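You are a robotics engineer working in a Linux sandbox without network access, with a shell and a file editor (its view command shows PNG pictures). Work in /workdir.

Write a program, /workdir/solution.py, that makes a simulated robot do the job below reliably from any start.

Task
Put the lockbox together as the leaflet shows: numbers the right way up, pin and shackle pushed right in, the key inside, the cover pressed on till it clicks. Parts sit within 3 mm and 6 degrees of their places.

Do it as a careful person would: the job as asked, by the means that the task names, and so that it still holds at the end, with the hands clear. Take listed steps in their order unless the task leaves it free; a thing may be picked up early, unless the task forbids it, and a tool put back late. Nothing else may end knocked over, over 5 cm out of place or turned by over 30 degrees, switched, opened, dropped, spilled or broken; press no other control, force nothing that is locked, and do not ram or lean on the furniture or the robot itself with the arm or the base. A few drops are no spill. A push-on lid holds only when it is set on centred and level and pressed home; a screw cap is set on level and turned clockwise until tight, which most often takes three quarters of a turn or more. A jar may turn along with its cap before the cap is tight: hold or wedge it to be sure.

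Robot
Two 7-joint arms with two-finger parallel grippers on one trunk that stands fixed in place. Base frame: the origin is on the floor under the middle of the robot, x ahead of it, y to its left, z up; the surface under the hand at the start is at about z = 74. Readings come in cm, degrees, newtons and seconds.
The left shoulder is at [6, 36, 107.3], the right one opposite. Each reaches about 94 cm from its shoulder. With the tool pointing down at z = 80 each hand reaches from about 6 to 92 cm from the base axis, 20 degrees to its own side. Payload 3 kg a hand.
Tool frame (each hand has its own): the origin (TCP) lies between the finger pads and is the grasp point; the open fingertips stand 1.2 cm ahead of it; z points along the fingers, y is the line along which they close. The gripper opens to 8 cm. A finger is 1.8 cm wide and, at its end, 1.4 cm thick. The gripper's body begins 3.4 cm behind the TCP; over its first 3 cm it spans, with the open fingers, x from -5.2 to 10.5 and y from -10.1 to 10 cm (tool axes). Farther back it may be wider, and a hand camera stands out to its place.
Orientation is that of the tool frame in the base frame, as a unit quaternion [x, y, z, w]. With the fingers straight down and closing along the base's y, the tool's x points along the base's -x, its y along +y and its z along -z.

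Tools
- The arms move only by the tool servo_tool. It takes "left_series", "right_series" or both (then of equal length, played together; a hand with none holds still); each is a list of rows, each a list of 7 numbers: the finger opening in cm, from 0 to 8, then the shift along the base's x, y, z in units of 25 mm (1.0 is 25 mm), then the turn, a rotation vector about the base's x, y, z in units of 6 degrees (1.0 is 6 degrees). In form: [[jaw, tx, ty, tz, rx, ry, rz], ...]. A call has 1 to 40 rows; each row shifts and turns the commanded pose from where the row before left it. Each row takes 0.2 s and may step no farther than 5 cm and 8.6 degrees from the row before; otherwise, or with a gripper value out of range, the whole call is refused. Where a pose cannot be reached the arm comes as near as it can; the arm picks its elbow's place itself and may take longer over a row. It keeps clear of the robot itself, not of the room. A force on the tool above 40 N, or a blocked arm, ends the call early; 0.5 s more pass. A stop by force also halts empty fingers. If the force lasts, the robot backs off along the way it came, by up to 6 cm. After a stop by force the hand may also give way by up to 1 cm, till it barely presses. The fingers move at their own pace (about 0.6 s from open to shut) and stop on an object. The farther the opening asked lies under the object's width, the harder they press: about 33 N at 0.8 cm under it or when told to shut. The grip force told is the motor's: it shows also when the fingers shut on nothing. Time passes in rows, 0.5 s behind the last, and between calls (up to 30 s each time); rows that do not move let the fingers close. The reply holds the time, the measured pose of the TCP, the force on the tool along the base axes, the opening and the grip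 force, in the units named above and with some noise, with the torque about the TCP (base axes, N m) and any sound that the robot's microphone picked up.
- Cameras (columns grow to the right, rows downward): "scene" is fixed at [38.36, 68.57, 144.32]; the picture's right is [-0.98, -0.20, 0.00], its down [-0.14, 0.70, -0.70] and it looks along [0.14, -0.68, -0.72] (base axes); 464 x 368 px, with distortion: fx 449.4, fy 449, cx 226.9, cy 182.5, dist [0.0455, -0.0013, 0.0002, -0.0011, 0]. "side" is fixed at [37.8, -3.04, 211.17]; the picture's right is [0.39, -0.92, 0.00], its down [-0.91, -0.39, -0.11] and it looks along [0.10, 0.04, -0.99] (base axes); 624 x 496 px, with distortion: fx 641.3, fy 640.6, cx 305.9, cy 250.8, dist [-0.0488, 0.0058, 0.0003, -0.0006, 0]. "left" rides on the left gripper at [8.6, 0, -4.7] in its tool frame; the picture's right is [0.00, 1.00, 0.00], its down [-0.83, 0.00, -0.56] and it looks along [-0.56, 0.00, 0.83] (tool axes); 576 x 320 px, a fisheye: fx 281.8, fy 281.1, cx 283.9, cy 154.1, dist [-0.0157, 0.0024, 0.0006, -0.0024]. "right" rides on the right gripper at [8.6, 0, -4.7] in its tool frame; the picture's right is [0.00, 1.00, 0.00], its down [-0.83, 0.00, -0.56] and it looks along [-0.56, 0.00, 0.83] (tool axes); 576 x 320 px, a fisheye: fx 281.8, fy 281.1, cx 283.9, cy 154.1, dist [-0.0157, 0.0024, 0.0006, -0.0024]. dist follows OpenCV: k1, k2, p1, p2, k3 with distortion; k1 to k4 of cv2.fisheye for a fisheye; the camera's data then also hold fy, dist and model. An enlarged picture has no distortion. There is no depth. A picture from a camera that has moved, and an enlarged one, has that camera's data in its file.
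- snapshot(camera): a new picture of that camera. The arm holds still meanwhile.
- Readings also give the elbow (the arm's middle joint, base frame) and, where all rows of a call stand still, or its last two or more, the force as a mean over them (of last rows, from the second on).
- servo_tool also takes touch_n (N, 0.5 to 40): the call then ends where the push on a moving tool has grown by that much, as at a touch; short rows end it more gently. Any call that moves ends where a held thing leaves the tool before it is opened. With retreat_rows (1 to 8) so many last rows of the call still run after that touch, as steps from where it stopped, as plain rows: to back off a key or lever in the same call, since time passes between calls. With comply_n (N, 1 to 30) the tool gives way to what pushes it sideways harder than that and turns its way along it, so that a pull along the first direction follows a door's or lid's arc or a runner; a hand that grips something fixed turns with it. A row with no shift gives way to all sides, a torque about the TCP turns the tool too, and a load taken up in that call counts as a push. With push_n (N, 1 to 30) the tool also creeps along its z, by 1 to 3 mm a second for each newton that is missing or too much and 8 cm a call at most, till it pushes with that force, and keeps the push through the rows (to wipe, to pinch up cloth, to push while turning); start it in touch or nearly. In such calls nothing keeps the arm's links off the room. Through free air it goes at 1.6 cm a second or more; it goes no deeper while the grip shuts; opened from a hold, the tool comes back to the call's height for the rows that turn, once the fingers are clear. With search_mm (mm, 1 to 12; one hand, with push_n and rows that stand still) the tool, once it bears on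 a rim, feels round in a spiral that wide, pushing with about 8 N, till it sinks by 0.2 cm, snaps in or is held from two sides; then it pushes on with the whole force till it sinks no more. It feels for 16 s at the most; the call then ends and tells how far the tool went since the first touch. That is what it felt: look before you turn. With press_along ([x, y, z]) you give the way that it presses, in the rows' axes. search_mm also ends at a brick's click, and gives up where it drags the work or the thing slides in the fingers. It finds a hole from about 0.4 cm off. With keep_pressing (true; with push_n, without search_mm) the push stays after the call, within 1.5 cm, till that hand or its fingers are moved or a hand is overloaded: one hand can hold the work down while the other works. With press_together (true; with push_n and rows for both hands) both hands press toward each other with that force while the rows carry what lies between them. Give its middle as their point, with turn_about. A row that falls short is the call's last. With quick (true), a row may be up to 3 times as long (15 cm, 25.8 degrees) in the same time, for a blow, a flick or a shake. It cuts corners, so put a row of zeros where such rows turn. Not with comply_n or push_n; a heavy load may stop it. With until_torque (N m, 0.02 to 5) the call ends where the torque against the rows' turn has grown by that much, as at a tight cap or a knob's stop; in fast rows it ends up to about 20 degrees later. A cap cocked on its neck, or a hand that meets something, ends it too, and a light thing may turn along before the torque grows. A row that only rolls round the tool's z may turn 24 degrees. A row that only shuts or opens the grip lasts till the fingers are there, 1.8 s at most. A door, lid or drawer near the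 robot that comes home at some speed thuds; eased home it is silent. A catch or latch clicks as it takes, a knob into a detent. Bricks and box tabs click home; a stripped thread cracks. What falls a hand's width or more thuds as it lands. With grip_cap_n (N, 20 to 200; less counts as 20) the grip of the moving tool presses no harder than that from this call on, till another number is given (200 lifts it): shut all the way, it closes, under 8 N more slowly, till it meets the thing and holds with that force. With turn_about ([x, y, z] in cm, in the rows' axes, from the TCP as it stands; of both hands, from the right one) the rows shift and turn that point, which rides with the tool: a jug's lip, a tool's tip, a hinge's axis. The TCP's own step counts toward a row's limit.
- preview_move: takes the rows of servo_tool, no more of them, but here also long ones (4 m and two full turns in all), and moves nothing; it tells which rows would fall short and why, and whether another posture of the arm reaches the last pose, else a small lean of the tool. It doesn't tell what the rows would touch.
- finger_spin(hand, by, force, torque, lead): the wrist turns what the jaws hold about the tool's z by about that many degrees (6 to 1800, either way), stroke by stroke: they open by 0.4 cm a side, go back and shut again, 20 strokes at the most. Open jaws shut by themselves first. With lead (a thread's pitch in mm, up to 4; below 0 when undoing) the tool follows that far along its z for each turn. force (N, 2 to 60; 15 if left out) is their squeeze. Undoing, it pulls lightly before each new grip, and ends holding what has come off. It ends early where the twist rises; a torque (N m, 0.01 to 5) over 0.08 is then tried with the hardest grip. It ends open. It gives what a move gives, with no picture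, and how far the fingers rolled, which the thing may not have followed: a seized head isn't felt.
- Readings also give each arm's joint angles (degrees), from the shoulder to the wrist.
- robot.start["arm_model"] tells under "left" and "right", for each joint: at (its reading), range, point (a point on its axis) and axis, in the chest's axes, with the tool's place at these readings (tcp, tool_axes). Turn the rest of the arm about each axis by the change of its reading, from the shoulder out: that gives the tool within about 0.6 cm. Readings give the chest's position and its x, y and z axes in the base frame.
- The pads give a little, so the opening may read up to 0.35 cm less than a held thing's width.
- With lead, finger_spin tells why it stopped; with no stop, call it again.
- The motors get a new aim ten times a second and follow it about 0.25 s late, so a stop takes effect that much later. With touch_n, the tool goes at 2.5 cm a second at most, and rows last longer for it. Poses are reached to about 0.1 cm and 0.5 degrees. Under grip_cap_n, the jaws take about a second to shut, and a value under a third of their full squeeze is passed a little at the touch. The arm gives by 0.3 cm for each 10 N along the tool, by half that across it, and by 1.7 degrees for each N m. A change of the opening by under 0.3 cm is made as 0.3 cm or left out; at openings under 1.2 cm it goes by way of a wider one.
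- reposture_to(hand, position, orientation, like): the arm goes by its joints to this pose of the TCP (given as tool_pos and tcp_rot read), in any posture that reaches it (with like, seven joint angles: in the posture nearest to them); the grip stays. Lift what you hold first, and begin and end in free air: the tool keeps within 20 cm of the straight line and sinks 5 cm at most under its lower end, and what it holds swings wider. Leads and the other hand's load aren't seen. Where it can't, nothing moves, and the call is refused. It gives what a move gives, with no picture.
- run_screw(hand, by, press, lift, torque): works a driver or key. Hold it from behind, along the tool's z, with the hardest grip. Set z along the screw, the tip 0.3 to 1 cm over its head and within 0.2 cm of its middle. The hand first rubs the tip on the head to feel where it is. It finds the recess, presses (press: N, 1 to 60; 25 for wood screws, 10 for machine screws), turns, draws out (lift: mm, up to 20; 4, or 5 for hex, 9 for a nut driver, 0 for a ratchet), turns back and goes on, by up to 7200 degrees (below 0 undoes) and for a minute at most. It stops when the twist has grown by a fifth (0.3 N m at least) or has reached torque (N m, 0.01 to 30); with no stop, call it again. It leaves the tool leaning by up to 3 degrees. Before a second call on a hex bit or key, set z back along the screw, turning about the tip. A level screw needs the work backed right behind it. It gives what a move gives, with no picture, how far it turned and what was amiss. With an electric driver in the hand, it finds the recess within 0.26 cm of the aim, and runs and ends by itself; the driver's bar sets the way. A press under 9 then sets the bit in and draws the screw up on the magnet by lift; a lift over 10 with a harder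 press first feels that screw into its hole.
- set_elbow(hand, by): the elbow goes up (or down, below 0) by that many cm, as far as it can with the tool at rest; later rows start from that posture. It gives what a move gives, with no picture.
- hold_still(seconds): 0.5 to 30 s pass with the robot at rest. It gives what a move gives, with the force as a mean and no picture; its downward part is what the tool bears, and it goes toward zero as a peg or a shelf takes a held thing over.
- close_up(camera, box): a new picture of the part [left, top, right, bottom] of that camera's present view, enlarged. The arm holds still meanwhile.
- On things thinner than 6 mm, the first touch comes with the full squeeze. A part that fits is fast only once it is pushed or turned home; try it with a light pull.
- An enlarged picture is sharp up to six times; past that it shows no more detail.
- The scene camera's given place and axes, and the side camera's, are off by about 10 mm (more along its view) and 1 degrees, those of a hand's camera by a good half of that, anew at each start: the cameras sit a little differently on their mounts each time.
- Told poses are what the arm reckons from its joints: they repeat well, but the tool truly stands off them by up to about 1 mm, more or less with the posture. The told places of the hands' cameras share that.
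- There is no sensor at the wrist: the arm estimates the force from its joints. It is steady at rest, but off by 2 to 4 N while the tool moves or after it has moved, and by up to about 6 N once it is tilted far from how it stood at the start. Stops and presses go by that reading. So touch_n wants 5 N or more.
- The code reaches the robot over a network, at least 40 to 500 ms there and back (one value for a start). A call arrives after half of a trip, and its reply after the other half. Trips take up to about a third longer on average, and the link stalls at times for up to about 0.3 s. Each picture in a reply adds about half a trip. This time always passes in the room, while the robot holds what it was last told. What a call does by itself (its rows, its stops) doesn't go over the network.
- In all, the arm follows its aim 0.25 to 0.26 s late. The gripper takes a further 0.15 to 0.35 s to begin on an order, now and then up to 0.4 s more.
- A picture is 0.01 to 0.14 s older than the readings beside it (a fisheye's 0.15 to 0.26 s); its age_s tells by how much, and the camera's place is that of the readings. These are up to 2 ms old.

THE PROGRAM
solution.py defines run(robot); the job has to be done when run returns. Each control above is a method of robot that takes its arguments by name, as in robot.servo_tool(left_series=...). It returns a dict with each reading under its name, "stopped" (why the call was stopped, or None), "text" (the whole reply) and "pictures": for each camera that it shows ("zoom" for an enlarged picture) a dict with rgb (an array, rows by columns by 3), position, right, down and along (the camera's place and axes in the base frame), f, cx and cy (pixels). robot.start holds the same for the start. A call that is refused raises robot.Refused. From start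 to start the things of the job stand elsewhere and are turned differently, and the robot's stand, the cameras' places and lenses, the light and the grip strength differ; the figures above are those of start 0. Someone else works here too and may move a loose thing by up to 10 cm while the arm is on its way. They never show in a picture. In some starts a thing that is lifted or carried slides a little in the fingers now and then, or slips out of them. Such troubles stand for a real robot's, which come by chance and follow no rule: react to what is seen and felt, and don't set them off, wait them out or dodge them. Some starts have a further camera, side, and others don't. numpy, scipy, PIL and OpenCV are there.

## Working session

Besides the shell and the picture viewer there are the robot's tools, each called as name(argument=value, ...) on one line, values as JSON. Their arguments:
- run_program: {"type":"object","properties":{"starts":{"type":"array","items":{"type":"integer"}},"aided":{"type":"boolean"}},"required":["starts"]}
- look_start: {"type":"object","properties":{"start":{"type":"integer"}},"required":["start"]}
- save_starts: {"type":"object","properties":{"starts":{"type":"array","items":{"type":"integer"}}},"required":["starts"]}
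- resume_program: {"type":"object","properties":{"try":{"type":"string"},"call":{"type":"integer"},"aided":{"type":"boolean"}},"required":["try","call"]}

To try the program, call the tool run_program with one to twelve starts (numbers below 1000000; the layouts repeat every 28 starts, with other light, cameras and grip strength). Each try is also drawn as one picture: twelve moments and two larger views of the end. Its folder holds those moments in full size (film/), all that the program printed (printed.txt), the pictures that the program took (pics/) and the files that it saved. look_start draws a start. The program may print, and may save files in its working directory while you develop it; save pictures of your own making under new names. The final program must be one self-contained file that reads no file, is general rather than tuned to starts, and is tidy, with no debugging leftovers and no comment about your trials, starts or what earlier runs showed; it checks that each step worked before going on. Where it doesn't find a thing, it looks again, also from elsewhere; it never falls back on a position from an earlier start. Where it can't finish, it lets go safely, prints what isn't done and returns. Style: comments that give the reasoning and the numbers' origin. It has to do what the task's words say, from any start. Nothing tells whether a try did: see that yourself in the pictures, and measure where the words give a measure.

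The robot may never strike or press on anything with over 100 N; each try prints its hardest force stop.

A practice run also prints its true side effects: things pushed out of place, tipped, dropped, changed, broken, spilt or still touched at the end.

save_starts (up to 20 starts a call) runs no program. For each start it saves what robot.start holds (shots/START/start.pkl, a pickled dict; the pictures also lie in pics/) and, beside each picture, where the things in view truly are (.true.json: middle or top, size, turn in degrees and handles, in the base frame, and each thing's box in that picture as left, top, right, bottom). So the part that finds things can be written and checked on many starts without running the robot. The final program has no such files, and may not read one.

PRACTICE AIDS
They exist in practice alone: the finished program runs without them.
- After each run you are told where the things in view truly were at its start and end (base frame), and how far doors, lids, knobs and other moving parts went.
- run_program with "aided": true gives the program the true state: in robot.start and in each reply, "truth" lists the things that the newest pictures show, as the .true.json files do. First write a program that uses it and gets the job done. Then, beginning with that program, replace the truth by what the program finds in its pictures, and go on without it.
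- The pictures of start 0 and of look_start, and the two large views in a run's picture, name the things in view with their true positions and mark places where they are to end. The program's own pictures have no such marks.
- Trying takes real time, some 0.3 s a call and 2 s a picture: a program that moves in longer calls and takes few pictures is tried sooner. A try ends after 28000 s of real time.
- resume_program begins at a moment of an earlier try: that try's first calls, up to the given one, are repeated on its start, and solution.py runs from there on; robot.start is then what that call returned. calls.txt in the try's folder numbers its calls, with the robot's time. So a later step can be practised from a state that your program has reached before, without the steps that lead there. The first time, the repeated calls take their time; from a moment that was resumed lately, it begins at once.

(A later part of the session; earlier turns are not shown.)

```bash
cd /workdir; cat src/30_parts.py src/40_arm.py
```

```text
# ---------------------------------------------------------------------------
# The parts' shapes (cm), measured in enlarged pictures. In the finished box all their frames
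# lie as the case's does: x toward the pin's head, y toward the shackle, z up.
# ---------------------------------------------------------------------------

@dataclass(frozen=True, eq=False)
class Part:
    name: str
    edges: object  # eye -> Edges, both in the part's frame
    channel: str  # the picture in which it is dark
    low: tuple  # two corners of the box round it
    high: tuple


AXLE = np.array([0.0, 0.2, -0.89])  # on the line of the pin; the case's origin is the middle of its top
CRADLES = (-1.8, 0.0, 1.8)
LEAFLET_SLOPE = 60.0
LEG = 2.21  # the shackle's legs and their holes lie this far from the middle


# The case's side walls, and the walls across it round key pocket, wheel compartment and slot.
WALLS = [*(((x0, -7.2, -3.8), (x1, 7.2, 0)) for x0, x1 in ((-3.9, -3.29), (3.29, 3.9))),
         *(((-3.9, y0, -3.8), (3.9, y1, 0)) for y0, y1 in ((-7.2, -6.7), (-3.51, -3.0), (3.4, 3.93), (5.2, 7.2)))]


def case_edges(eye):
    """The outline (without the feet), and the rims of key pocket, wheel compartment and slot."""
    return join(box_outline((-3.9, -7.2, -3.63), (3.9, 7.2, 0), eye), opening(-3.2, 3.2, -6.7, -3.51, 0),
                opening(-3.29, 3.29, -3.0, 3.4, 0), opening(-3.29, 3.29, 3.93, 5.2, 0))


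def wheel_edges(eye):
    """The white band's borders, and the black faces' outlines."""
    near = np.sign(eye[0])
    found = []
    for side in (1, -1):
        border = ring(side * 0.49, 1.595, 60)
        found.append(select(border._replace(inward=border.inward * 0 + side * X), facing(border, eye) > 0.25))
    front, back = ring(near * 0.595, 1.545, 60), ring(-near * 0.595, 1.545, 60)
    axial = abs(unit(eye)[0])
    if axial > 0.1:
        found.append(select(front, facing(front, eye) < (0.25 if axial > 0.6 else -0.15)))
    return join(*found, select(back, facing(back, eye) > 0.25))


def pin_edges(eye):
    found = [rod_outline(np.linspace(-4.0, 2.3, 25)[:, None] * X, X, 0.233, eye),
             rod_outline(np.linspace(3.2, 4.35, 8)[:, None] * X, X, 0.62, eye),
             Edges(np.tile(-4.48 * X, (3, 1)), np.tile(unit(np.cross(X, eye)), (3, 1)), np.tile(X, (3, 1)))]
    for x, side in ((3.07, -1), (4.54, 1)):
        rim = ring(x, 0.62, 32)
        outline = facing(rim, eye) * np.sign(side * (x - eye[0])) > 0.2
        found.append(select(rim._replace(inward=rim.inward * 0 - side * X), outline))
    return join(*found)


def bent_rod(radius, eye, dark=1.0):
    """The shackle's bow, and its legs down to their necks."""
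    angle = np.radians(np.linspace(10, 170, 24))[:, None]
    out = np.cos(angle) * X + np.sin(angle) * Y
    legs = [rod_outline(x * X + np.linspace(-3.4, 1.4, 20)[:, None] * Y, Y, radius, eye, dark) for x in (LEG, -LEG)]
    return join(rod_outline(1.54 * Y + LEG * out, np.cross(Z, out), radius, eye, dark), *legs)


def shackle_edges(eye):
    """The rod, with the neck and the knob at each of its ends."""
    found = [bent_rod(0.39, eye)]
    for x in (LEG, -LEG):
        found.append(rod_outline(x * X + np.linspace(-4.1, -3.87, 3)[:, None] * Y, Y, 0.25, eye))
        knob = np.array([x, -4.36, 0])
        sight = unit(eye - knob)
        ahead = unit(sight * sight[1] - Y)
        angle = np.radians(np.linspace(-90, 90, 13))[:, None]
        out = np.cos(angle) * ahead + np.sin(angle) * np.cross(ahead, sight)
        found.append(Edges(knob + 0.39 * out, np.cross(sight, out), -out))
    return join(*found)


def gleam_edges(eye, half_width=0.17):
    """The bright line along the top of the shackle, and the bright spots on its knobs."""
    spot = placed(turn(Y, 90), ring(0, half_width, 10))
    knobs = [placed(shift(x, -4.36, 0), spot._replace(inward=-spot.inward)) for x in (LEG, -LEG)]
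    return placed(shift(0, 0, 0.1), join(bent_rod(half_width, eye, -1.0), *knobs))


def lying_shackle_edges(eye):
    """Steel mirrors what it lies on and has its shadow beside it: either side of its outline may be the darker."""
    outline = shackle_edges(eye)
    return join(outline._replace(inward=0 * outline.inward), gleam_edges(eye, 0.25))


def leg_edges(eye):
    outline = shackle_edges(eye)
    return select(outline, outline.points[:, 1] < 1.6)


def key_edges(eye):
    """The red head, a square with round corners and 0.86 cm high under its bevels, and the blade."""
    found = []
    for quarter in range(4):
        side = join(line((1.26, -0.65, 0), (1.26, 0.65, 0), -X, 0.15),
                    placed(shift(0.65, 0.65, 0) @ turn(Y, -90), select(ring(0, 0.61, 16), slice(13, 16))))
        found.append(placed(shift(-1.56, 0, 0) @ turn(Z, 90 * quarter), side))
    head = join(*found)
    head = select(head, (head.points[:, 0] < -0.4) | (abs(head.points[:, 1]) > 0.5))
    head = head._replace(points=head.points - 0.43 * np.sign(facing(head, eye))[:, None] * Z)
    return join(head, line((0.3, -0.45, 0), (2.3, -0.45, 0), Y, 0.12), line((0.3, 0.35, 0), (2.3, 0.35, 0), -Y))


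def cover_edges(eye):
    """The plate, its three windows and the straight strokes of the word KEYS."""
    top = 0.35
    found = [box_outline((-3.89, -7.2, 0), (3.89, 7.2, top), eye)]
    for x in CRADLES:
        # Of a window's wall that the eye sees, it is the lower edge that stands out.
        for side in (1, -1):
            wall = x + side * 0.76
            z = top * (side * (eye[0] - wall) > 0)
            found.append(line((wall, -1.34, z), (wall, 1.73, z), side * X))
        z = top * (eye[1] > 1.73)
        found.append(line((x - 0.76, 1.73, z), (x + 0.76, 1.73, z), Y))
    for a, b, inward in (((-2.14, -5.82), (-2.14, -4.65), -X), ((-0.96, -5.82), (-0.96, -4.65), -X),
                         ((-0.96, -5.82), (-0.04, -5.82), -Y), ((-0.96, -4.65), (-0.04, -4.65), Y),
                         ((0.44, -5.82), (0.44, -5.35), -X), ((0.75, -5.82), (0.75, -5.35), X)):
        found.append(line((*a, top), (*b, top), inward, 0.11))
    return join(*found)


def leaflet_edges(eye):
    """The leaflet's lower edge and its three darkest drawings; the origin is under the middle of that edge."""
    found = [line((-21, 0.5, 0), (21, 0.5, 0), -Y, 1.5)]
    for drawing in (((-19.5, 18.6), (-12.1, 16.4), (-10.6, 19.1), (-10.6, 20.6), (-17.3, 22.6), (-19.6, 20)),
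                    ((0.6, 6.5), (6.5, 4.9), (7.9, 7.3), (7.8, 9), (2.6, 10.3), (0.6, 8.4)),
                    ((10.5, 5.6), (16.9, 5.6), (16.9, 9.1), (10.5, 9.1))):
        outline = np.c_[drawing, np.zeros(len(drawing))]
        found += [line(a, b, np.cross(Z, b - a), 0.8) for a, b in zip(outline, np.roll(outline, -1, 0))]
    return placed(turn(X, LEAFLET_SLOPE), join(*found))


CASE = Part("case", case_edges, "slate", (-3.9, -7.2, -3.8), (3.9, 7.2, 0))
WHEEL = Part("wheel", wheel_edges, "grey", (-0.6, -1.55, -1.55), (0.6, 1.55, 1.55))
PIN = Part("pin", pin_edges, "brass", (-4.55, -0.65, -0.65), (4.55, 0.65, 0.65))
SHACKLE = Part("shackle", shackle_edges, "grey", (-2.65, -4.75, -0.4), (2.65, 4.15, 0.4))
KEY = Part("key", key_edges, "warm", (-2.8, -1.3, -0.5), (2.8, 1.3, 0.5))
COVER = Part("cover", cover_edges, "slate", (-3.9, -7.2, -1.5), (3.9, 7.2, 1.55))
LEAFLET = Part("leaflet", leaflet_edges, "grey", (-21, 0, 0), (21, 19.5, 26.5))


def corners(T, low, high, margin=0.0):
    ends = np.array([np.subtract(low, margin), np.add(high, margin)])
    return carry(T, [ends[index, range(3)] for index in np.ndindex(2, 2, 2)])


def pad_edges(width):
    """The black finger pads' edges on the camera's side, in the tool's frame."""
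    found = []
    for side in (1, -1):
        def corner(x, y, z):
            return x, side * (width / 2 + y), z
        found += [line(corner(0.93, 0.2, 0.957), corner(0.93, 0.935, 0.957), -Z, 0.06),
                  line(corner(0.93, 0.935, 0.957), corner(0.93, 0.935, -0.595), -side * Y, 0.1),
                  line(corner(0.93, 0.805, -0.595), corner(-0.76, 0.805, -0.595), -side * Y, 0.1),
                  line(corner(-0.76, 0.805, -0.595), corner(-0.76, 0.2, -0.595), X, 0.06)]
    return lambda eye: join(*found)


TIP = 1.24  # the fingertips touch things this far ahead of the TCP
# The hand's body, its camera, the box at its back and the wrist, in the tool's frame.
HAND_BOXES = (((-3.1, -10.1, -10), (3.1, 10.1, -3.4)), ((3, -1.6, -9), (10.6, 1.6, -4.4)),
              ((-5.3, -3, -8.2), (-3, 3, -4.6)), ((-4.6, -4.6, -22), (4.6, 4.6, -10)))


def finger_boxes(width):
    """Both fingers at an opening: 1.8 by 1.45 cm at the end, and thicker toward the hand."""
    return [((-half, min(ys), back), (half, max(ys), front))
            for half, thick, back, front in ((0.9, 1.45, -0.6, TIP), (1.0, 2.0, -1.8, -0.6), (1.1, 2.7, -3.4, -1.8))
            for ys in (np.array([width / 2, width / 2 + thick]) * side for side in (1, -1))]


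def skin(boxes, spacing):
    """Points all over the faces of some boxes."""
    points = []
    for low, high in boxes:
        axes = [np.linspace(a, b, 2 + int((b - a) / spacing)) for a, b in zip(low, high)]
        for k in range(3):
            faces = axes[:k] + [axes[k][[0, -1]]] + axes[k + 1:]
            points.append(np.stack(np.meshgrid(*faces), -1).reshape(-1, 3))
    return np.concatenate(points)


HAND_POINTS = skin(HAND_BOXES, 1.4)


@functools.cache
def finger_points(width):
    return skin(finger_boxes(width), 0.6)


# ---------------------------------------------------------------------------
# One arm and its camera
# ---------------------------------------------------------------------------

DOWN = turn(Y, 180)  # fingers down, closing along the base's y, camera on the robot's side
ROW_CM, ROW_DEGREES, MOST_ROWS = 2.5, 6.0, 40  # units and length of a servo_tool call


class Trouble(Exception):
    """A step did not go as it should."""


class NoWay(Trouble):
    """A hand can't get to a pose; it has not moved."""


def hand_pose(place, yaw, pitch=0.0):
    """Fingers down, turned by yaw; a positive pitch leans the wrist away from the camera's side."""
    return pose(place) @ turn(Z, yaw) @ turn(Y, pitch) @ DOWN


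def lean_and_yaw(T):
    """Splits a tool's orientation into a lean from the vertical and a turn about it."""
    axis = np.cross(-Z, T[:3, 2])
    lean = unit(axis) * math.degrees(math.atan2(np.linalg.norm(axis), -T[2, 2]))
    return lean, yaw_of(turn(lean, -1) @ T @ DOWN)


class Arm:
    def __init__(self, robot, name):
        self.robot, self.name = robot, name
        self.side = 1 if name == "left" else -1
        start = robot.start
        self.shoulder = np.add(start["chest position"], start["arm_model"][name]["point"][0])
        self.lens = start["pictures"][name]
        self.read(start)
        # The camera's pose on the tool: at first as it is told, which is some millimetres off.
        u, _, vt = np.linalg.svd(np.array([self.lens[axis] for axis in ("right", "down", "along")]).T)
        self.mount = self.told_mount = inverse(self.T) @ pose(self.lens["position"], u @ vt)
        self.calibration = 0.0  # the score of the fit that gave the mount
        self.jaw = float(np.clip(self.width, 0, 8))
        self.clicked = False  # whether catches were heard to snap while it moved
        self.standby = hand_pose((33, 46 * self.side, 104), 0)  # beside the work, out of the other arm's way

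    def read(self, reply):
        mine = {key[len(self.name) + 1:]: v for key, v in reply.items() if key.startswith(self.name + "_")}
        self.T = pose(mine["tool_pos"], Rotation.from_quat(mine["tcp_rot"]).as_matrix())
        self.width, self.force, self.joints = mine["width"], np.array(mine["force"]), mine["joint angles"]
        self.reply = reply

    # --- moving

    def wind(self, T):
        """About where the last joint stands at a pose; it goes from -119 to 209 on this scale."""
        x, y = T[:2, 3] - self.shoulder[:2]
        return (self.side * (math.degrees(math.atan2(y, x)) - lean_and_yaw(T)[1]) + 135) % 360 - 135

    def stretch(self, T):
        """Distance from the shoulder to the wrist, which lies 21 cm behind the TCP and 8.8 cm aside."""
        flange = T[:3, 3] - 21 * T[:3, 2] - self.shoulder
        return np.linalg.norm(flange - 8.8 * unit(flange - T[:3, 2] * (flange @ T[:3, 2])))

    def comfortable(self, T):
        # Upper arm and forearm are 71.9 cm long together.
        return -107 < self.wind(T) < 197 and 24 < self.stretch(T) < 70.5

    def path(self, A, B, step):
        """Poses along the straight way from A to B, turning the way that the last joint allows."""
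        (lean_a, yaw_a), (lean_b, yaw_b) = lean_and_yaw(A), lean_and_yaw(B)
        rough = self.side * (self.wind(A) - self.wind(B))
        spin = (yaw_b - yaw_a - rough + 180) % 360 - 180 + rough
        count = max(1, math.ceil(gap(A, B)[0] / step),
                    math.ceil((abs(spin) + np.linalg.norm(lean_b - lean_a)) / min(8.0, 4 * step)))
        return [pose(A[:3, 3] + s * (B[:3, 3] - A[:3, 3])) @ turn(lean_a + s * (lean_b - lean_a))
                @ turn(Z, yaw_a + s * spin) @ DOWN for s in np.arange(1, count + 1) / count]

    def through(self, goals, step):
        poses = [self.T]
        for goal in goals:
            poses += self.path(poses[-1], goal, step)
        return poses

    def rows(self, poses):
        return [[self.jaw, *((B[:3, 3] - A[:3, 3]) / ROW_CM).tolist(),
                 *(rotation_vector(B @ inverse(A)) / ROW_DEGREES).tolist()]
                for A, B in zip(poses, poses[1:])]

    def reaches(self, *goals):
        """Whether the robot expects to get through these poses, the other arm standing as it does."""
        poses = self.through(goals, 4.0)
        poses = poses[:-1:math.ceil(len(poses) / (MOST_ROWS - 1))] + poses[-1:]
        try:
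            return "fall short" not in self.robot.preview_move(**{self.name + "_series": self.rows(poses)})["text"]
        except self.robot.Refused:
            return False

    def send(self, rows, **options):
        """Runs the rows and tells why they were stopped, if they were."""
        for first in range(0, len(rows), MOST_ROWS):
            series = {self.name + "_series": rows[first:first + MOST_ROWS]}
            self.read(self.robot.servo_tool(**series, **options))
            self.clicked |= "snap" in self.reply["text"]
            if self.lost():
                raise Trouble(f"the {self.name} hand has lost what it held")
            if self.reply["stopped"]:
                break
        return self.reply["stopped"]

    def lost(self):
        return "left the tool" in (self.reply.get("stopped") or "")

    def move(self, *goals, step=4.0, **options):
        # The still row at the end lets the arm catch up before it is read.
        return self.send(self.rows(self.through(goals, step) + [goals[-1]]), **options)

    def go(self, *goals, step=4.0):
        """Moves through free air and ends exactly at the last goal."""
        stopped = self.move(*goals, step=step)
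        for _ in range(2):
            distance, angle = gap(self.T, goals[-1])
            if stopped or (distance < 0.05 and angle < 0.3):
                break
            stopped = self.move(goals[-1], step=min(step, 1.0))
        if stopped or gap(self.T, goals[-1])[0] > 0.5:
            raise Trouble(f"the {self.name} hand didn't get where it was sent ({stopped or 'out of reach'})")

    def twist(self):
        """Straight moves wind the first and the third joint up against each other, a little more each time."""
        return abs(self.joints[2])

    def unwind(self):
        self.read(self.robot.reposture_to(
            hand=self.name, position=self.standby[:3, 3].tolist(), like=[0, -45, 0, 160, 0, 60, 0],
            orientation=Rotation.from_matrix(self.standby[:3, :3]).as_quat().tolist()))

    def set_jaw(self, width, **options):
        self.jaw = float(width)
        self.send(self.rows([self.T] * 3), **options)

    # --- looking

    def fingers(self):
        return [(self.T, *box) for box in finger_boxes(self.width)]

    def look(self, points):
        """An enlarged picture that shows these points, as far as the camera sees them."""
        seen = carry(inverse(self.T @ self.mount), points)
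        off_axis = np.arctan2(np.linalg.norm(seen[:, :2], axis=1), seen[:, 2])
        pixels = unit(seen[:, :2]) * off_axis[:, None] * self.lens["f"] + (self.lens["cx"], self.lens["cy"])
        size = np.array(self.lens["rgb"].shape[1::-1])
        # An enlargement is sharp up to six times, so a smaller box gains nothing.
        half = np.clip(np.ptp(pixels, axis=0) / 2, size[0] / 12, 170)
        half = np.minimum(half, size / 2)
        middle = np.clip((pixels.min(0) + pixels.max(0)) / 2, half, size - half)
        return self.look_in(np.r_[middle - half, middle + half])

    def look_in(self, box):
        reply = self.robot.close_up(camera=self.name, box=[int(v) for v in box])
        return View(reply["pictures"]["zoom"], self.T, self.mount)

    def calibrate(self):
        """Finds the camera's true place in the hand from the finger pads, seen at two openings."""
        views, models = [], []
        for width in (8.0, 2.5):
            self.set_jaw(width)
            for side in (1, -1):
                view = self.look(corners(self.T @ shift(0, side * (width / 2 + 0.6), 0), -np.ones(3), np.ones(3), 0.7))
                view.camera = self.told_mount
                views.append(view)
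                models.append(pad_edges(self.width))
        rough = search(models, np.eye(4), views, grid((1.8, 0.15), (1.5, 0.15), (1.8, 0.15), 0, 0, 0), blur=0.12).T
        pads = fit(models, rough, views, (1, 1, 1, 0.6, 0.6, 0.6), reach=0.15)
        pads = fit(models, pads.T, views, (1, 1, 1, 0.6, 0.6, 0.6), reach=0.05, prior=rough)
        if pads.score > self.calibration:
            self.mount, self.calibration = inverse(pads.T) @ self.told_mount, pads.score

    def aimed(self, target, distance, yaw, pitch=0.0):
        """The tool's pose that has the target in the middle of the picture."""
        T = hand_pose((0, 0, 0), yaw, pitch)
        return pose(target - carry(T @ self.mount, Z * distance)) @ T
```

```bash
cd /workdir; cat src/50_find.py src/60_scene.py
```

```text
# ---------------------------------------------------------------------------
# Finding and measuring the parts
# ---------------------------------------------------------------------------

# How far a pixel differs from the table in a channel, in logarithms. Each limit lies about midway
# between the material and its nearest rival: shadow, the table, wood, and wood again.
TINTS = {"dark": ("slate", -0.42), "wood": ("steel", 0.22), "brass": ("brass", -0.48), "red": ("red", -0.5)}


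@dataclass(frozen=True, eq=False)
class Rest:
    """A way for a part to lie, and how to look for it."""
    part: Part
    lift: np.ndarray  # its pose over the spot of the table under its origin; None if it rests on the case
    tint: str
    anchor: tuple  # this point of the part lies...
    near: float  # ...within so many cm of the tint (if negative: so far inside it)
    step: float  # between the places that are tried
    turn: float  # between the yaws that are tried; no edge is then missed by much over half a step
    propped: bool = False  # on a piece of wood
    guise: Part = None  # what is seen of the part from afar, if not its outline


def lying(part):
    """A part as it looks from close by while no hand holds it."""
    return replace(SHACKLE, edges=lying_shackle_edges) if part is SHACKLE else part


CASE_STANDING = Rest(CASE, shift(0, 0, 3.82), "dark", (0, 0, 0), -2.0, 0.5, 5)
COVER_LYING = Rest(COVER, shift(0, 0, 1.5), "dark", (0, 0, 0.35), -2.0, 0.6, 6)
COVER_ON_BLOCK = replace(COVER_LYING, lift=shift(0, 0, 2.0), propped=True)
WHEEL_STANDING = Rest(WHEEL, shift(0, 0, 1.55), "dark", (0, 0, 0), 1.0, 0.25, 12)
WHEEL_FLAT = Rest(WHEEL, shift(0, 0, 0.6) @ turn(Y, -90), "dark", (0.6, 0, 0), -0.9, 0.2, 360)
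PIN_LYING = Rest(PIN, shift(0, 0, 0.43) @ turn(Y, -3.3), "brass", (3.8, 0, 0), 0.3, 0.25, 3)
PIN_IN_GROOVE = replace(PIN_LYING, lift=shift(0, 0, 1.5), propped=True)
# From afar, steel shows on the table only by its gleam, and on wood by its colour.
SHACKLE_LYING = Rest(SHACKLE, shift(0, 0, 0.39), "gleam", (LEG, -1, 0), 0.1, 0.25, 4,
                     guise=replace(SHACKLE, edges=gleam_edges))
SHACKLE_ON_BLOCK = Rest(SHACKLE, shift(0, 0, 2.2), "wood", (0, -1, -0.4), -1.0, 0.3, 5, propped=True,
                        guise=replace(SHACKLE, channel="steel", edges=leg_edges))
KEY_LYING = Rest(KEY, shift(0, 0, 0.5), "red", (-1.56, 0, 0.4), -0.5, 0.2, 8)

# In the order of search: what is found first is not mistaken for something else later.
RESTS = {COVER: [COVER_ON_BLOCK], KEY: [KEY_LYING], PIN: [PIN_LYING, PIN_IN_GROOVE],
         SHACKLE: [SHACKLE_LYING, SHACKLE_ON_BLOCK], WHEEL: [WHEEL_STANDING, WHEEL_FLAT]}
ON_TABLE = {rest.part: rest for rest in
            (CASE_STANDING, WHEEL_STANDING, PIN_LYING, SHACKLE_LYING, KEY_LYING, COVER_LYING)}
ON_CASE = {part: replace(ON_TABLE[part], lift=None) for part in (PIN, SHACKLE, COVER)}

FLAT = (1, 1, 0.03, 0.05, 0.05, 8)  # spreads for a part that may only slide and turn on a level face


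def level_grid(xs, ys, z):
    return np.stack(np.broadcast_arrays(np.asarray(xs, float)[:, None], np.asarray(ys, float)[None], z), -1)


def silhouette(view, T, low, high, margin=0.0):
    """The pixels that a posed box covers."""
    mask = np.zeros(view.rgb.shape[:2], np.uint8)
    pixels = np.clip(view.project(corners(T, low, high, margin)), -5000, 5000)
    return cv2.fillConvexPoly(mask, cv2.convexHull(pixels.astype(np.int32)), 1) > 0


def mounted(model, T):
    """A model as it is seen from a frame in which it has the pose T."""
    return lambda eye: placed(T, model(carry(inverse(T), eye)))


def sweep(part, view, T, yaws, offsets, blur, screens, pivot=(0, 0, 0)):
    """Poses and merits of the part, turned from T about an upright axis through its pivot, and slid."""
    poses, merit = [], []
    for yaw in yaws:
        turned = pose(carry(T, pivot)) @ turn(Z, yaw) @ pose(-carry(T, pivot)) @ T
        moves = np.tile(np.eye(4), (len(offsets), 1, 1))
        moves[:, :3, 3] = offsets @ turned[:3, :3]
        poses.append(turned @ moves)
        merit.append(merits(part.edges, turned, [view], moves, part.channel, blur, screens))
    return np.concatenate(poses), np.concatenate(merit)


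def refine(part, T, view, spread, screens=(), frame=None):
    """Fits a part that is known to within 3 mm. The spreads hold in the given frame, by default its own."""
    frame = T if frame is None else frame
    model = mounted(part.edges, inverse(frame) @ T)
    found = fit(model, frame, [view], spread, part.channel, 0.25, screens)
    found = fit(model, found.T, [view], spread, part.channel, 0.08, screens, prior=frame)
    return Fit(found.T @ inverse(frame) @ T, found.score)


def contrast(part, T, view, screens):
    """How strong the part's edges are in the picture, up to 1."""
    return merits(part.edges, T, [view], np.eye(4)[None], part.channel, 0.08, screens)[0]


def measure(part, T, view, radius, angle, screens=()):
    """A part that has slid up to radius cm and turned up to angle degrees from T."""
    steps = np.arange(-radius, radius + 0.01, 0.15)
    yaw_step = math.degrees(0.25 / np.linalg.norm(part.high[:2]))
    yaws = np.linspace(-angle, angle, 2 * math.ceil(angle / yaw_step) + 1)
    poses, merit = sweep(part, view, T, yaws, level_grid(steps, steps, 0.0).reshape(-1, 3), 0.12, screens)
    T = poses[merit.argmax()]
    # The case is large enough for its size in the picture to tell its height better than the table does.
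    return refine(part, T, view, (1, 1, 0.2, *FLAT[3:]) if part is CASE else FLAT, screens, pose(T[:3, 3]))


def measure_cover(T, views, screens=()):
    """The cover may lean on something, by up to about 25 degrees."""
    for moves, blur in ((grid((0.6, 0.3), (0.6, 0.3), (0.9, 0.3), (27, 3), (24, 4), (6, 3)), 0.3),
                        (grid((0.3, 0.15), (0.45, 0.15), (0.3, 0.15), (3, 1.5), (3, 1.5), (2, 1)), 0.12)):
        T = search(COVER.edges, T, views, moves, COVER.channel, blur, screens).T
    return fit(COVER.edges, T, views, (1, 1, 1, 9, 9, 9), COVER.channel, 0.25, screens)


def measure_held(part, T, view, screens):
    """Between the pads a part can slide along the tool's x and z, and turn about its y."""
    spread = (0.3, 0.1, 0.3, 0.5, 4, 1.5)
    found = refine(part, T, view, spread, screens, view.tool)
    if found.score < 0.7:
        held = inverse(view.tool) @ T
        frame = search(mounted(part.edges, held), view.tool, [view],
                       grid((1, 0.1), 0, (1, 0.1), 0, (15, 1), 0), part.channel, 0.1, screens).T
        found = max(found, refine(part, frame @ held, view, spread, screens, frame), key=lambda f: f.score)
    return found


def measure_slide(part, T, view, way, distances, screens):
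    """A part that has gone one of these distances along a way."""
    moves = np.array([pose(distance * way @ T[:3, :3]) for distance in distances])
    T = search(part.edges, T, [view], moves, part.channel, 0.08, screens).T
    return Fit(T, fit(part.edges, T, [view], (0.05, 0.05, 0.05, 0.1, 0.1, 0.3), part.channel, 0.1, screens).score)


class Overview:
    """A view from well above the table, with its pixels sorted by material."""

    def __init__(self, view, table):
        self.view, self.table = view, table
        self.hand = [(view.tool, *box) for box in finger_boxes(8.0)]
        self.usable = ~np.any([silhouette(view, *finger, 0.35) for finger in self.hand], 0)
        self.untaken = self.usable.copy()  # the pixels that no thing has been found in yet
        # Most of the work area is bare table, so the median there is the table's colour.
        pixels = view.project(level_grid(range(36, 80), range(-40, 40), table))
        u, v = pixels[view.holds(pixels)].astype(int).T
        self.tints = {}
        for tint, (channel, limit) in TINTS.items():
            image = view.channel(channel)
            self.tints[tint] = (image - np.median(image[v, u])) / limit > 1
        self.tints["dark"] &= ~self.tints["wood"]
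        # A line up to 0.8 cm wide that is brighter than both its sides.
        width = 2 * round(0.4 * view.f / (view.eye[2] - table)) + 1
        bright = cv2.morphologyEx(view.channel("grey"), cv2.MORPH_TOPHAT, np.ones((width, width))) > 0.15
        labels, _ = ndimage.label(bright)
        self.tints["gleam"] = bright & (np.bincount(labels.ravel())[labels] > 0.5 * width ** 2)

    def at(self, mask, points):
        """A mask's values at points in the room; False outside the usable picture."""
        pixels = self.view.project(points)
        inside = self.view.holds(pixels)
        u, v = np.moveaxis(np.where(inside[..., None], np.rint(pixels), 0).astype(int), -1, 0)
        return inside & (mask & self.usable)[v, u]

    def spots(self, rest):
        """Groups of places where a rest's anchor may be."""
        level = self.table + carry(rest.lift, rest.anchor)[2]
        near = rest.near * self.view.f / (self.view.eye[2] - level)
        mask = self.tints[rest.tint] & self.untaken
        if near < 0:
            # Windows, letters and the shackle's legs leave holes in a tint.
            mask = cv2.morphologyEx(np.uint8(mask), cv2.MORPH_CLOSE, np.ones((2 * int(-0.6 * near) + 1,) * 2))
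            mask = ndimage.distance_transform_edt(ndimage.binary_fill_holes(mask)) > -near
        elif mask.any():
            mask = ndimage.distance_transform_edt(~mask) <= near
        labels, count = ndimage.label(mask)
        for label in range(1, count + 1):
            places = self.view.on_level(np.argwhere(labels == label)[:, ::-1], level)
            places = places[unit(self.view.eye - places)[:, 2] > 0.7]  # seen within 45 degrees of the vertical
            places = np.unique(np.rint(places[:, :2] / rest.step), axis=0) * rest.step
            if len(places):
                yield np.c_[places, np.full(len(places), level)]

    def candidates(self, rest):
        """Fits of a part, scored by how strong and how complete its edges are."""
        part = rest.guise or rest.part
        for places in self.spots(rest):
            middle = places.mean(0)
            poses, merit = sweep(part, self.view, pose(middle - carry(rest.lift, rest.anchor)) @ rest.lift,
                                 np.arange(0, 180 if rest is WHEEL_STANDING else 360, rest.turn), places - middle,
                                 0.7 * rest.step, self.hand, rest.anchor)
            # Wheels may stand close together, in one group.
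            for _ in range(3 if part is WHEEL else 1):
                if merit.max() > 0.2:
                    T = poses[merit.argmax()]
                    # Blurred, the case looks much the same either way round.
                    for yaw in (0, 180) if part is CASE else (0,):
                        found = refine(part, T @ turn(Z, yaw), self.view, FLAT, self.hand, pose(T[:3, 3]))
                        yield Fit(found.T, contrast(part, found.T, self.view, self.hand) * (0.5 + 0.5 * found.score))
                    merit[np.linalg.norm(poses[:, :3, 3] - T[:3, 3], axis=1) < 1.5] = -1


def find_leaflet(view, table):
    """It faces the robot from the far side of the work area."""
    T = shift(82, 0, table) @ turn(Z, -90)
    rough = search(LEAFLET.edges, T, [view], grid((32, 1), (22, 1), 0, 0, 0, (24, 4)), blur=0.8)
    return search(LEAFLET.edges, rough.T, [view], grid((1.2, 0.3), (1.2, 0.3), 0, 0, 0, (4, 1)), blur=0.3)


def find_near_edge(view, table):
    """The table's edge on the robot's side, as a pose whose x points onto the table."""
    T = shift(28, view.eye[1], table)
    moves = grid((16, 0.25), 0, 0, 0, 0, (10, 1))
    merit = merits(lambda eye: line((0, -22, 0), (0, 22, 0), -X, 0.5), T, [view], moves, blur=0.3)
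    # The robot's own base has straight edges too, but they lie nearer.
    clear = merit > 0.5 * merit.max()
    farthest = clear & (moves[:, 0, 3] > moves[clear, 0, 3].max() - 2)
    return T @ moves[np.where(farthest, merit, -1).argmax()]


# The digits 0 to 9 as one stroke each, in hundredths of a cm to the right and down from their middles.
DIGITS = (((-11, -27), (11, -27), (11, 27), (-11, 27), (-11, -27)),
          ((-7, -20), (3, -27), (3, 28)),
          ((-11, -16), (-11, -27), (11, -27), (11, -10), (-11, 17), (-11, 27), (11, 27)),
          ((-11, -16), (-11, -27), (11, -27), (11, -2), (0, -2), (11, -2), (11, 27), (-11, 27), (-11, 15)),
          ((6, 27), (6, -27), (-12, 13), (12, 13)),
          ((11, -27), (-9, -27), (-11, -4), (11, -7), (11, 27), (-11, 27), (-11, 16)),
          ((-11, -5), (11, -5), (11, 27), (-11, 27), (-11, -27), (11, -27), (11, -19)),
          ((-11, -27), (11, -27), (-4, 27)),
          ((11, -2), (11, -27), (-11, -27), (-11, -2), (11, -2), (11, 27), (-11, 27), (-11, -2)),
          ((11, 5), (-11, 5), (-11, -27), (11, -27), (11, 27), (-11, 27), (-11, 19)))


def digit_strip():
    """The ink on a wheel's band (10 cm round), with a row for each degree."""
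    canvas = np.zeros((1000, 58), np.uint8)
    strokes = [np.int32(stroke) + (29, 50 + 100 * digit) for digit, stroke in enumerate(DIGITS)]
    cv2.polylines(canvas, strokes, False, 255, 10)
    return cv2.GaussianBlur(cv2.resize(np.float32(canvas), (21, 360), interpolation=cv2.INTER_AREA), (0, 0), 1.0)


def digits_upright(view, W):
    """Above 0 if the digits of the wheel at W stand upright toward its y; the size tells how clearly."""
    eye = carry(inverse(W), view.eye)
    angle = math.atan2(-eye[1], eye[2]) + np.radians(np.arange(-66, 67))[:, None]
    x = np.radians(np.arange(-13, 14)) * 1.595
    band = np.stack(np.broadcast_arrays(x, -1.595 * np.sin(angle), 1.595 * np.cos(angle)), -1)
    grey = np.nan_to_num(view.sample(view.channel("grey"), view.project(carry(W, band))))
    # Each row is compared with its own white, as the band darkens round the wheel.
    ink = np.float32(1 - np.exp(grey - grey.max(1, keepdims=True)))
    strip = np.tile(digit_strip(), (2, 1))
    misfits = [1 - max(cv2.matchTemplate(strip, seen[:, k:k + 21].copy(), cv2.TM_CCOEFF_NORMED).max()
                       for k in range(7)) for seen in (ink, ink[::-1, ::-1])]
    return math.log(misfits[1] / misfits[0])


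# ---------------------------------------------------------------------------
# The table: what lies where, and where there is room
# ---------------------------------------------------------------------------

CELL, MAP_CORNER, MAP_SHAPE = 0.25, np.array([10.0, -70.0]), (440, 560)
WOOD_HEIGHT = 2.4  # of the highest block
LEAST_SCORE = 0.25  # of a candidate in an overview; true parts reach 0.3 to 0.9


def cells(points):
    index = np.clip(((points[..., :2] - MAP_CORNER) / CELL).astype(int), 0, np.subtract(MAP_SHAPE, 1))
    return index[..., 0], index[..., 1]


def footprint(T, low, high, margin=0.0):
    """The cells under a posed box."""
    outline = cv2.convexHull(np.int32(np.c_[cells(corners(T, low, high, margin))[::-1]]))
    return cv2.fillConvexPoly(np.zeros(MAP_SHAPE, np.uint8), outline, 1) > 0


def disc(radius):
    return cv2.getStructuringElement(cv2.MORPH_ELLIPSE, (2 * round(radius / CELL) + 1,) * 2)


@functools.cache
def body_points(part, spacing):
    """The cover counts as plate, handle and what hangs under it, the leaflet as a wedge."""
    if part is LEAFLET:
        points = level_grid(np.arange(-22, 22, spacing), np.arange(-0.7, 20, spacing), 0.0).reshape(-1, 3)
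        points[:, 2] = np.minimum((points[:, 1] + 0.8) * math.tan(math.radians(LEAFLET_SLOPE)), 27.5)
        return points
    if part is COVER:
        return skin([(part.low, (3.9, 7.2, 0.35)), ((-1.7, -3.3, 0), (1.7, -2.0, 1.55))], spacing)
    return skin([(part.low, part.high)], spacing)


class Thing:
    """A part where it is. Its rest is None once it has been put into the case."""

    def __init__(self, part, rest, T):
        self.part, self.rest, self.T = part, rest, T
        self.read = rest is not WHEEL_STANDING  # only a close look tells which way up a wheel's digits are

    def box(self):
        return self.T, self.part.low, self.part.high


class Scene:
    def __init__(self, views, leaflet, edge, table):
        self.table, self.things = table, []
        self.overviews = [Overview(view, table) for view in views]
        self.fixed = np.full(MAP_SHAPE, -np.inf)
        places = level_grid(*(low + CELL * (np.arange(n) + 0.5) for low, n in zip(MAP_CORNER, MAP_SHAPE)), table)
        self.top = carry(inverse(edge), places)[..., 0] > 0.5
        if leaflet is not None:
            self.stamp(self.fixed, LEAFLET, leaflet)
        for overview in self.overviews:
            view = overview.view
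            under = view.on_level(np.moveaxis(np.indices(view.rgb.shape[:2])[::-1], 0, -1), table)
            overview.untaken &= self.top[cells(under)] & (abs(under[..., 1]) < 56)
            if leaflet is not None:
                overview.untaken &= ~silhouette(view, leaflet @ turn(X, LEAFLET_SLOPE), (-21.5, 0, -0.3), (21.5, 31, 0))
        self.places = places
        self.bare = self.top & np.any([o.at(~o.tints["dark"] & ~o.tints["wood"], places) for o in self.overviews], 0)
        # A point inside a block is covered by wood, or by something dark, from wherever it is seen.
        inside = places + 0.9 * Z
        wood = np.any([o.at(o.tints["wood"] & o.untaken, inside) for o in self.overviews], 0)
        wood &= ~np.any([o.at(~o.tints["wood"] & ~o.tints["dark"], inside) for o in self.overviews], 0)
        self.wood = cv2.morphologyEx(np.uint8(wood), cv2.MORPH_CLOSE, disc(0.75)) > 0

    # --- finding

    def find(self, rests, count, doubted):
        """Adds the best candidates for a part. Those at doubted places have failed a closer look."""
        found, heights = [], self.heights()
        for rest in rests if count > 0 else ():
            for overview in self.overviews:
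                for T, score, _ in overview.candidates(rest):
                    score *= 0.6 ** sum(how is rest and gap(T, where)[0] < 1.5 for how, where in doubted)
                    if score > LEAST_SCORE * (0.5 if rest.part is COVER else 1):  # it may lean, and is tried level
                        if rest.part in (PIN, SHACKLE):
                            odd = rest.propped != (self.wood_round(T) > 0.6)
                        else:
                            # The slots in the wooden holder and the borders of dark things look much like wheels.
                            odd = rest.part is WHEEL and heights[cells(T[:3, 3])] > self.table
                        found.append((score * 0.6 ** odd, Thing(rest.part, rest, T)))
        taken = []
        for _, thing in sorted(found, key=lambda candidate: -candidate[0]):
            if len(taken) < count and all(gap(thing.T, other.T)[0] > 1.6 for other in taken):
                taken.append(thing)
        for thing in taken:
            if thing.part is COVER:
                self.tilt_cover(thing)
            self.add(thing)

    def tilt_cover(self, cover):
        ends = corners(*cover.box())
        nearest = sorted(self.overviews, key=lambda o: (-o.at(o.usable, ends).sum(), gap(o.view.camera, cover.T)[0]))
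        views, hands = [o.view for o in nearest[:2]], nearest[0].hand + nearest[1].hand
        cover.T = max((measure_cover(cover.T @ turn(Z, yaw), views, hands) for yaw in (0, 180)),
                      key=lambda found: found.score).T

    def wood_round(self, T):
        """The share of wood on a circle round a place."""
        return self.wood[cells(T[:3, 3] + 1.4 * ring(0, 1, 16).points[:, [1, 2, 0]])].mean()

    def add(self, thing):
        self.things.append(thing)
        for overview in self.overviews:
            overview.untaken &= ~silhouette(overview.view, *thing.box(), 0.3)
        if not thing.rest or (thing.part in (PIN, KEY, CASE) and not thing.rest.propped):
            # Brass and red pass for wood.
            self.wood &= ~footprint(*thing.box(), 1.0 if thing.T[2, 3] > self.table + 2 else 0.6)
        if thing.part is not COVER:
            self.bare |= footprint(*thing.box(), 1.0) & self.top

    def of(self, part):
        return [thing for thing in self.things if thing.part is part and thing.rest]

    @property
    def case(self):
        return next(iter(self.of(CASE)), None)

    def along_with(self, thing):
        """A thing and all that moves when it does."""
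        return [thing] + [other for other in self.things if thing.part is CASE and not other.rest]

    def put(self, thing, T):
        move = T @ inverse(thing.T)
        for other in self.along_with(thing):
            other.T = move @ other.T

    def covered(self, thing, without):
        """Whether the cover lies on a thing."""
        inner = carry(thing.T, 0.8 * body_points(thing.part, 0.5))
        return any(footprint(*cover.box())[cells(inner)].any() and cover.T[2, 3] > thing.T[2, 3]
                   for cover in self.of(COVER) if cover is not thing and cover not in without)

    def on_table(self, T, rest):
        return shift(T[0, 3], T[1, 3], self.table) @ turn(Z, yaw_of(T @ inverse(rest.lift))) @ rest.lift

    # --- room

    def stamp(self, heights, part, T):
        points = carry(T, body_points(part, 0.15))
        np.maximum.at(heights, cells(points), points[:, 2])

    def heights(self, without=(), margin=0.25, unpropped=None):
        """How high everything stands, widened by a margin, were some things and one's support away."""
        wood = self.wood
        if unpropped and unpropped.rest.propped:
            # The pin's head stands out over the holder's edge; the other two lie on top of their blocks.
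            low = (3.0, *PIN.low[1:]) if unpropped.part is PIN else unpropped.part.low
            wood = wood & ~footprint(unpropped.T, low, unpropped.part.high, 0.3 if unpropped.part is COVER else 2.5)
        heights = np.where(wood, np.maximum(self.fixed, self.table + WOOD_HEIGHT), self.fixed)
        for thing in self.things:
            if thing not in without:
                self.stamp(heights, thing.part, thing.T)
        return np.maximum(cv2.dilate(heights + margin, disc(margin)), self.table - 0.05)

    def detours(self, carried, start, end):
        """Ways by two spots on which a load passes over fewer things than on the straight way, the best first."""
        def near(mask, reach):
            return ndimage.distance_transform_edt(~mask) * CELL < reach

        radius = np.linalg.norm(carried[0].part.high[:2])
        risk = 1 + 5 * near(self.heights(carried) > self.table, radius + 1.5) + 30 * near(~self.top, radius + 2)
        if self.case not in carried:
            # What falls into the case is the hardest to get back.
            risk += 60 * near(footprint(*self.case.box()), min(radius, 2.0) - 0.2)
        spots = np.r_[[start, end], level_grid(range(27, 72, 4), range(-40, 41, 4), start[2]).reshape(-1, 3)]
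        ways = spots[None] - spots[:, None]
        legs = np.linalg.norm(ways[..., :2], axis=-1) * np.mean(
            [risk[cells(spots[:, None] + share * ways)] for share in np.linspace(0.02, 0.98, 30)], 0)
        cost = legs[0][:, None] + legs + legs[1][None]
        best = np.unravel_index(np.argsort(cost, axis=None)[:200], cost.shape)
        return [spots[[i, j]] for i, j in zip(*best) if cost[i, j] < legs[0, 1] - 3]

    def room(self, heights):
        """For each cell, how far the table is bare all round."""
        return ndimage.distance_transform_edt(self.bare & ~self.wood & (heights < self.table)) * CELL


def clears(points, heights):
    return bool((points[:, 2] > heights[cells(points)]).all())
```

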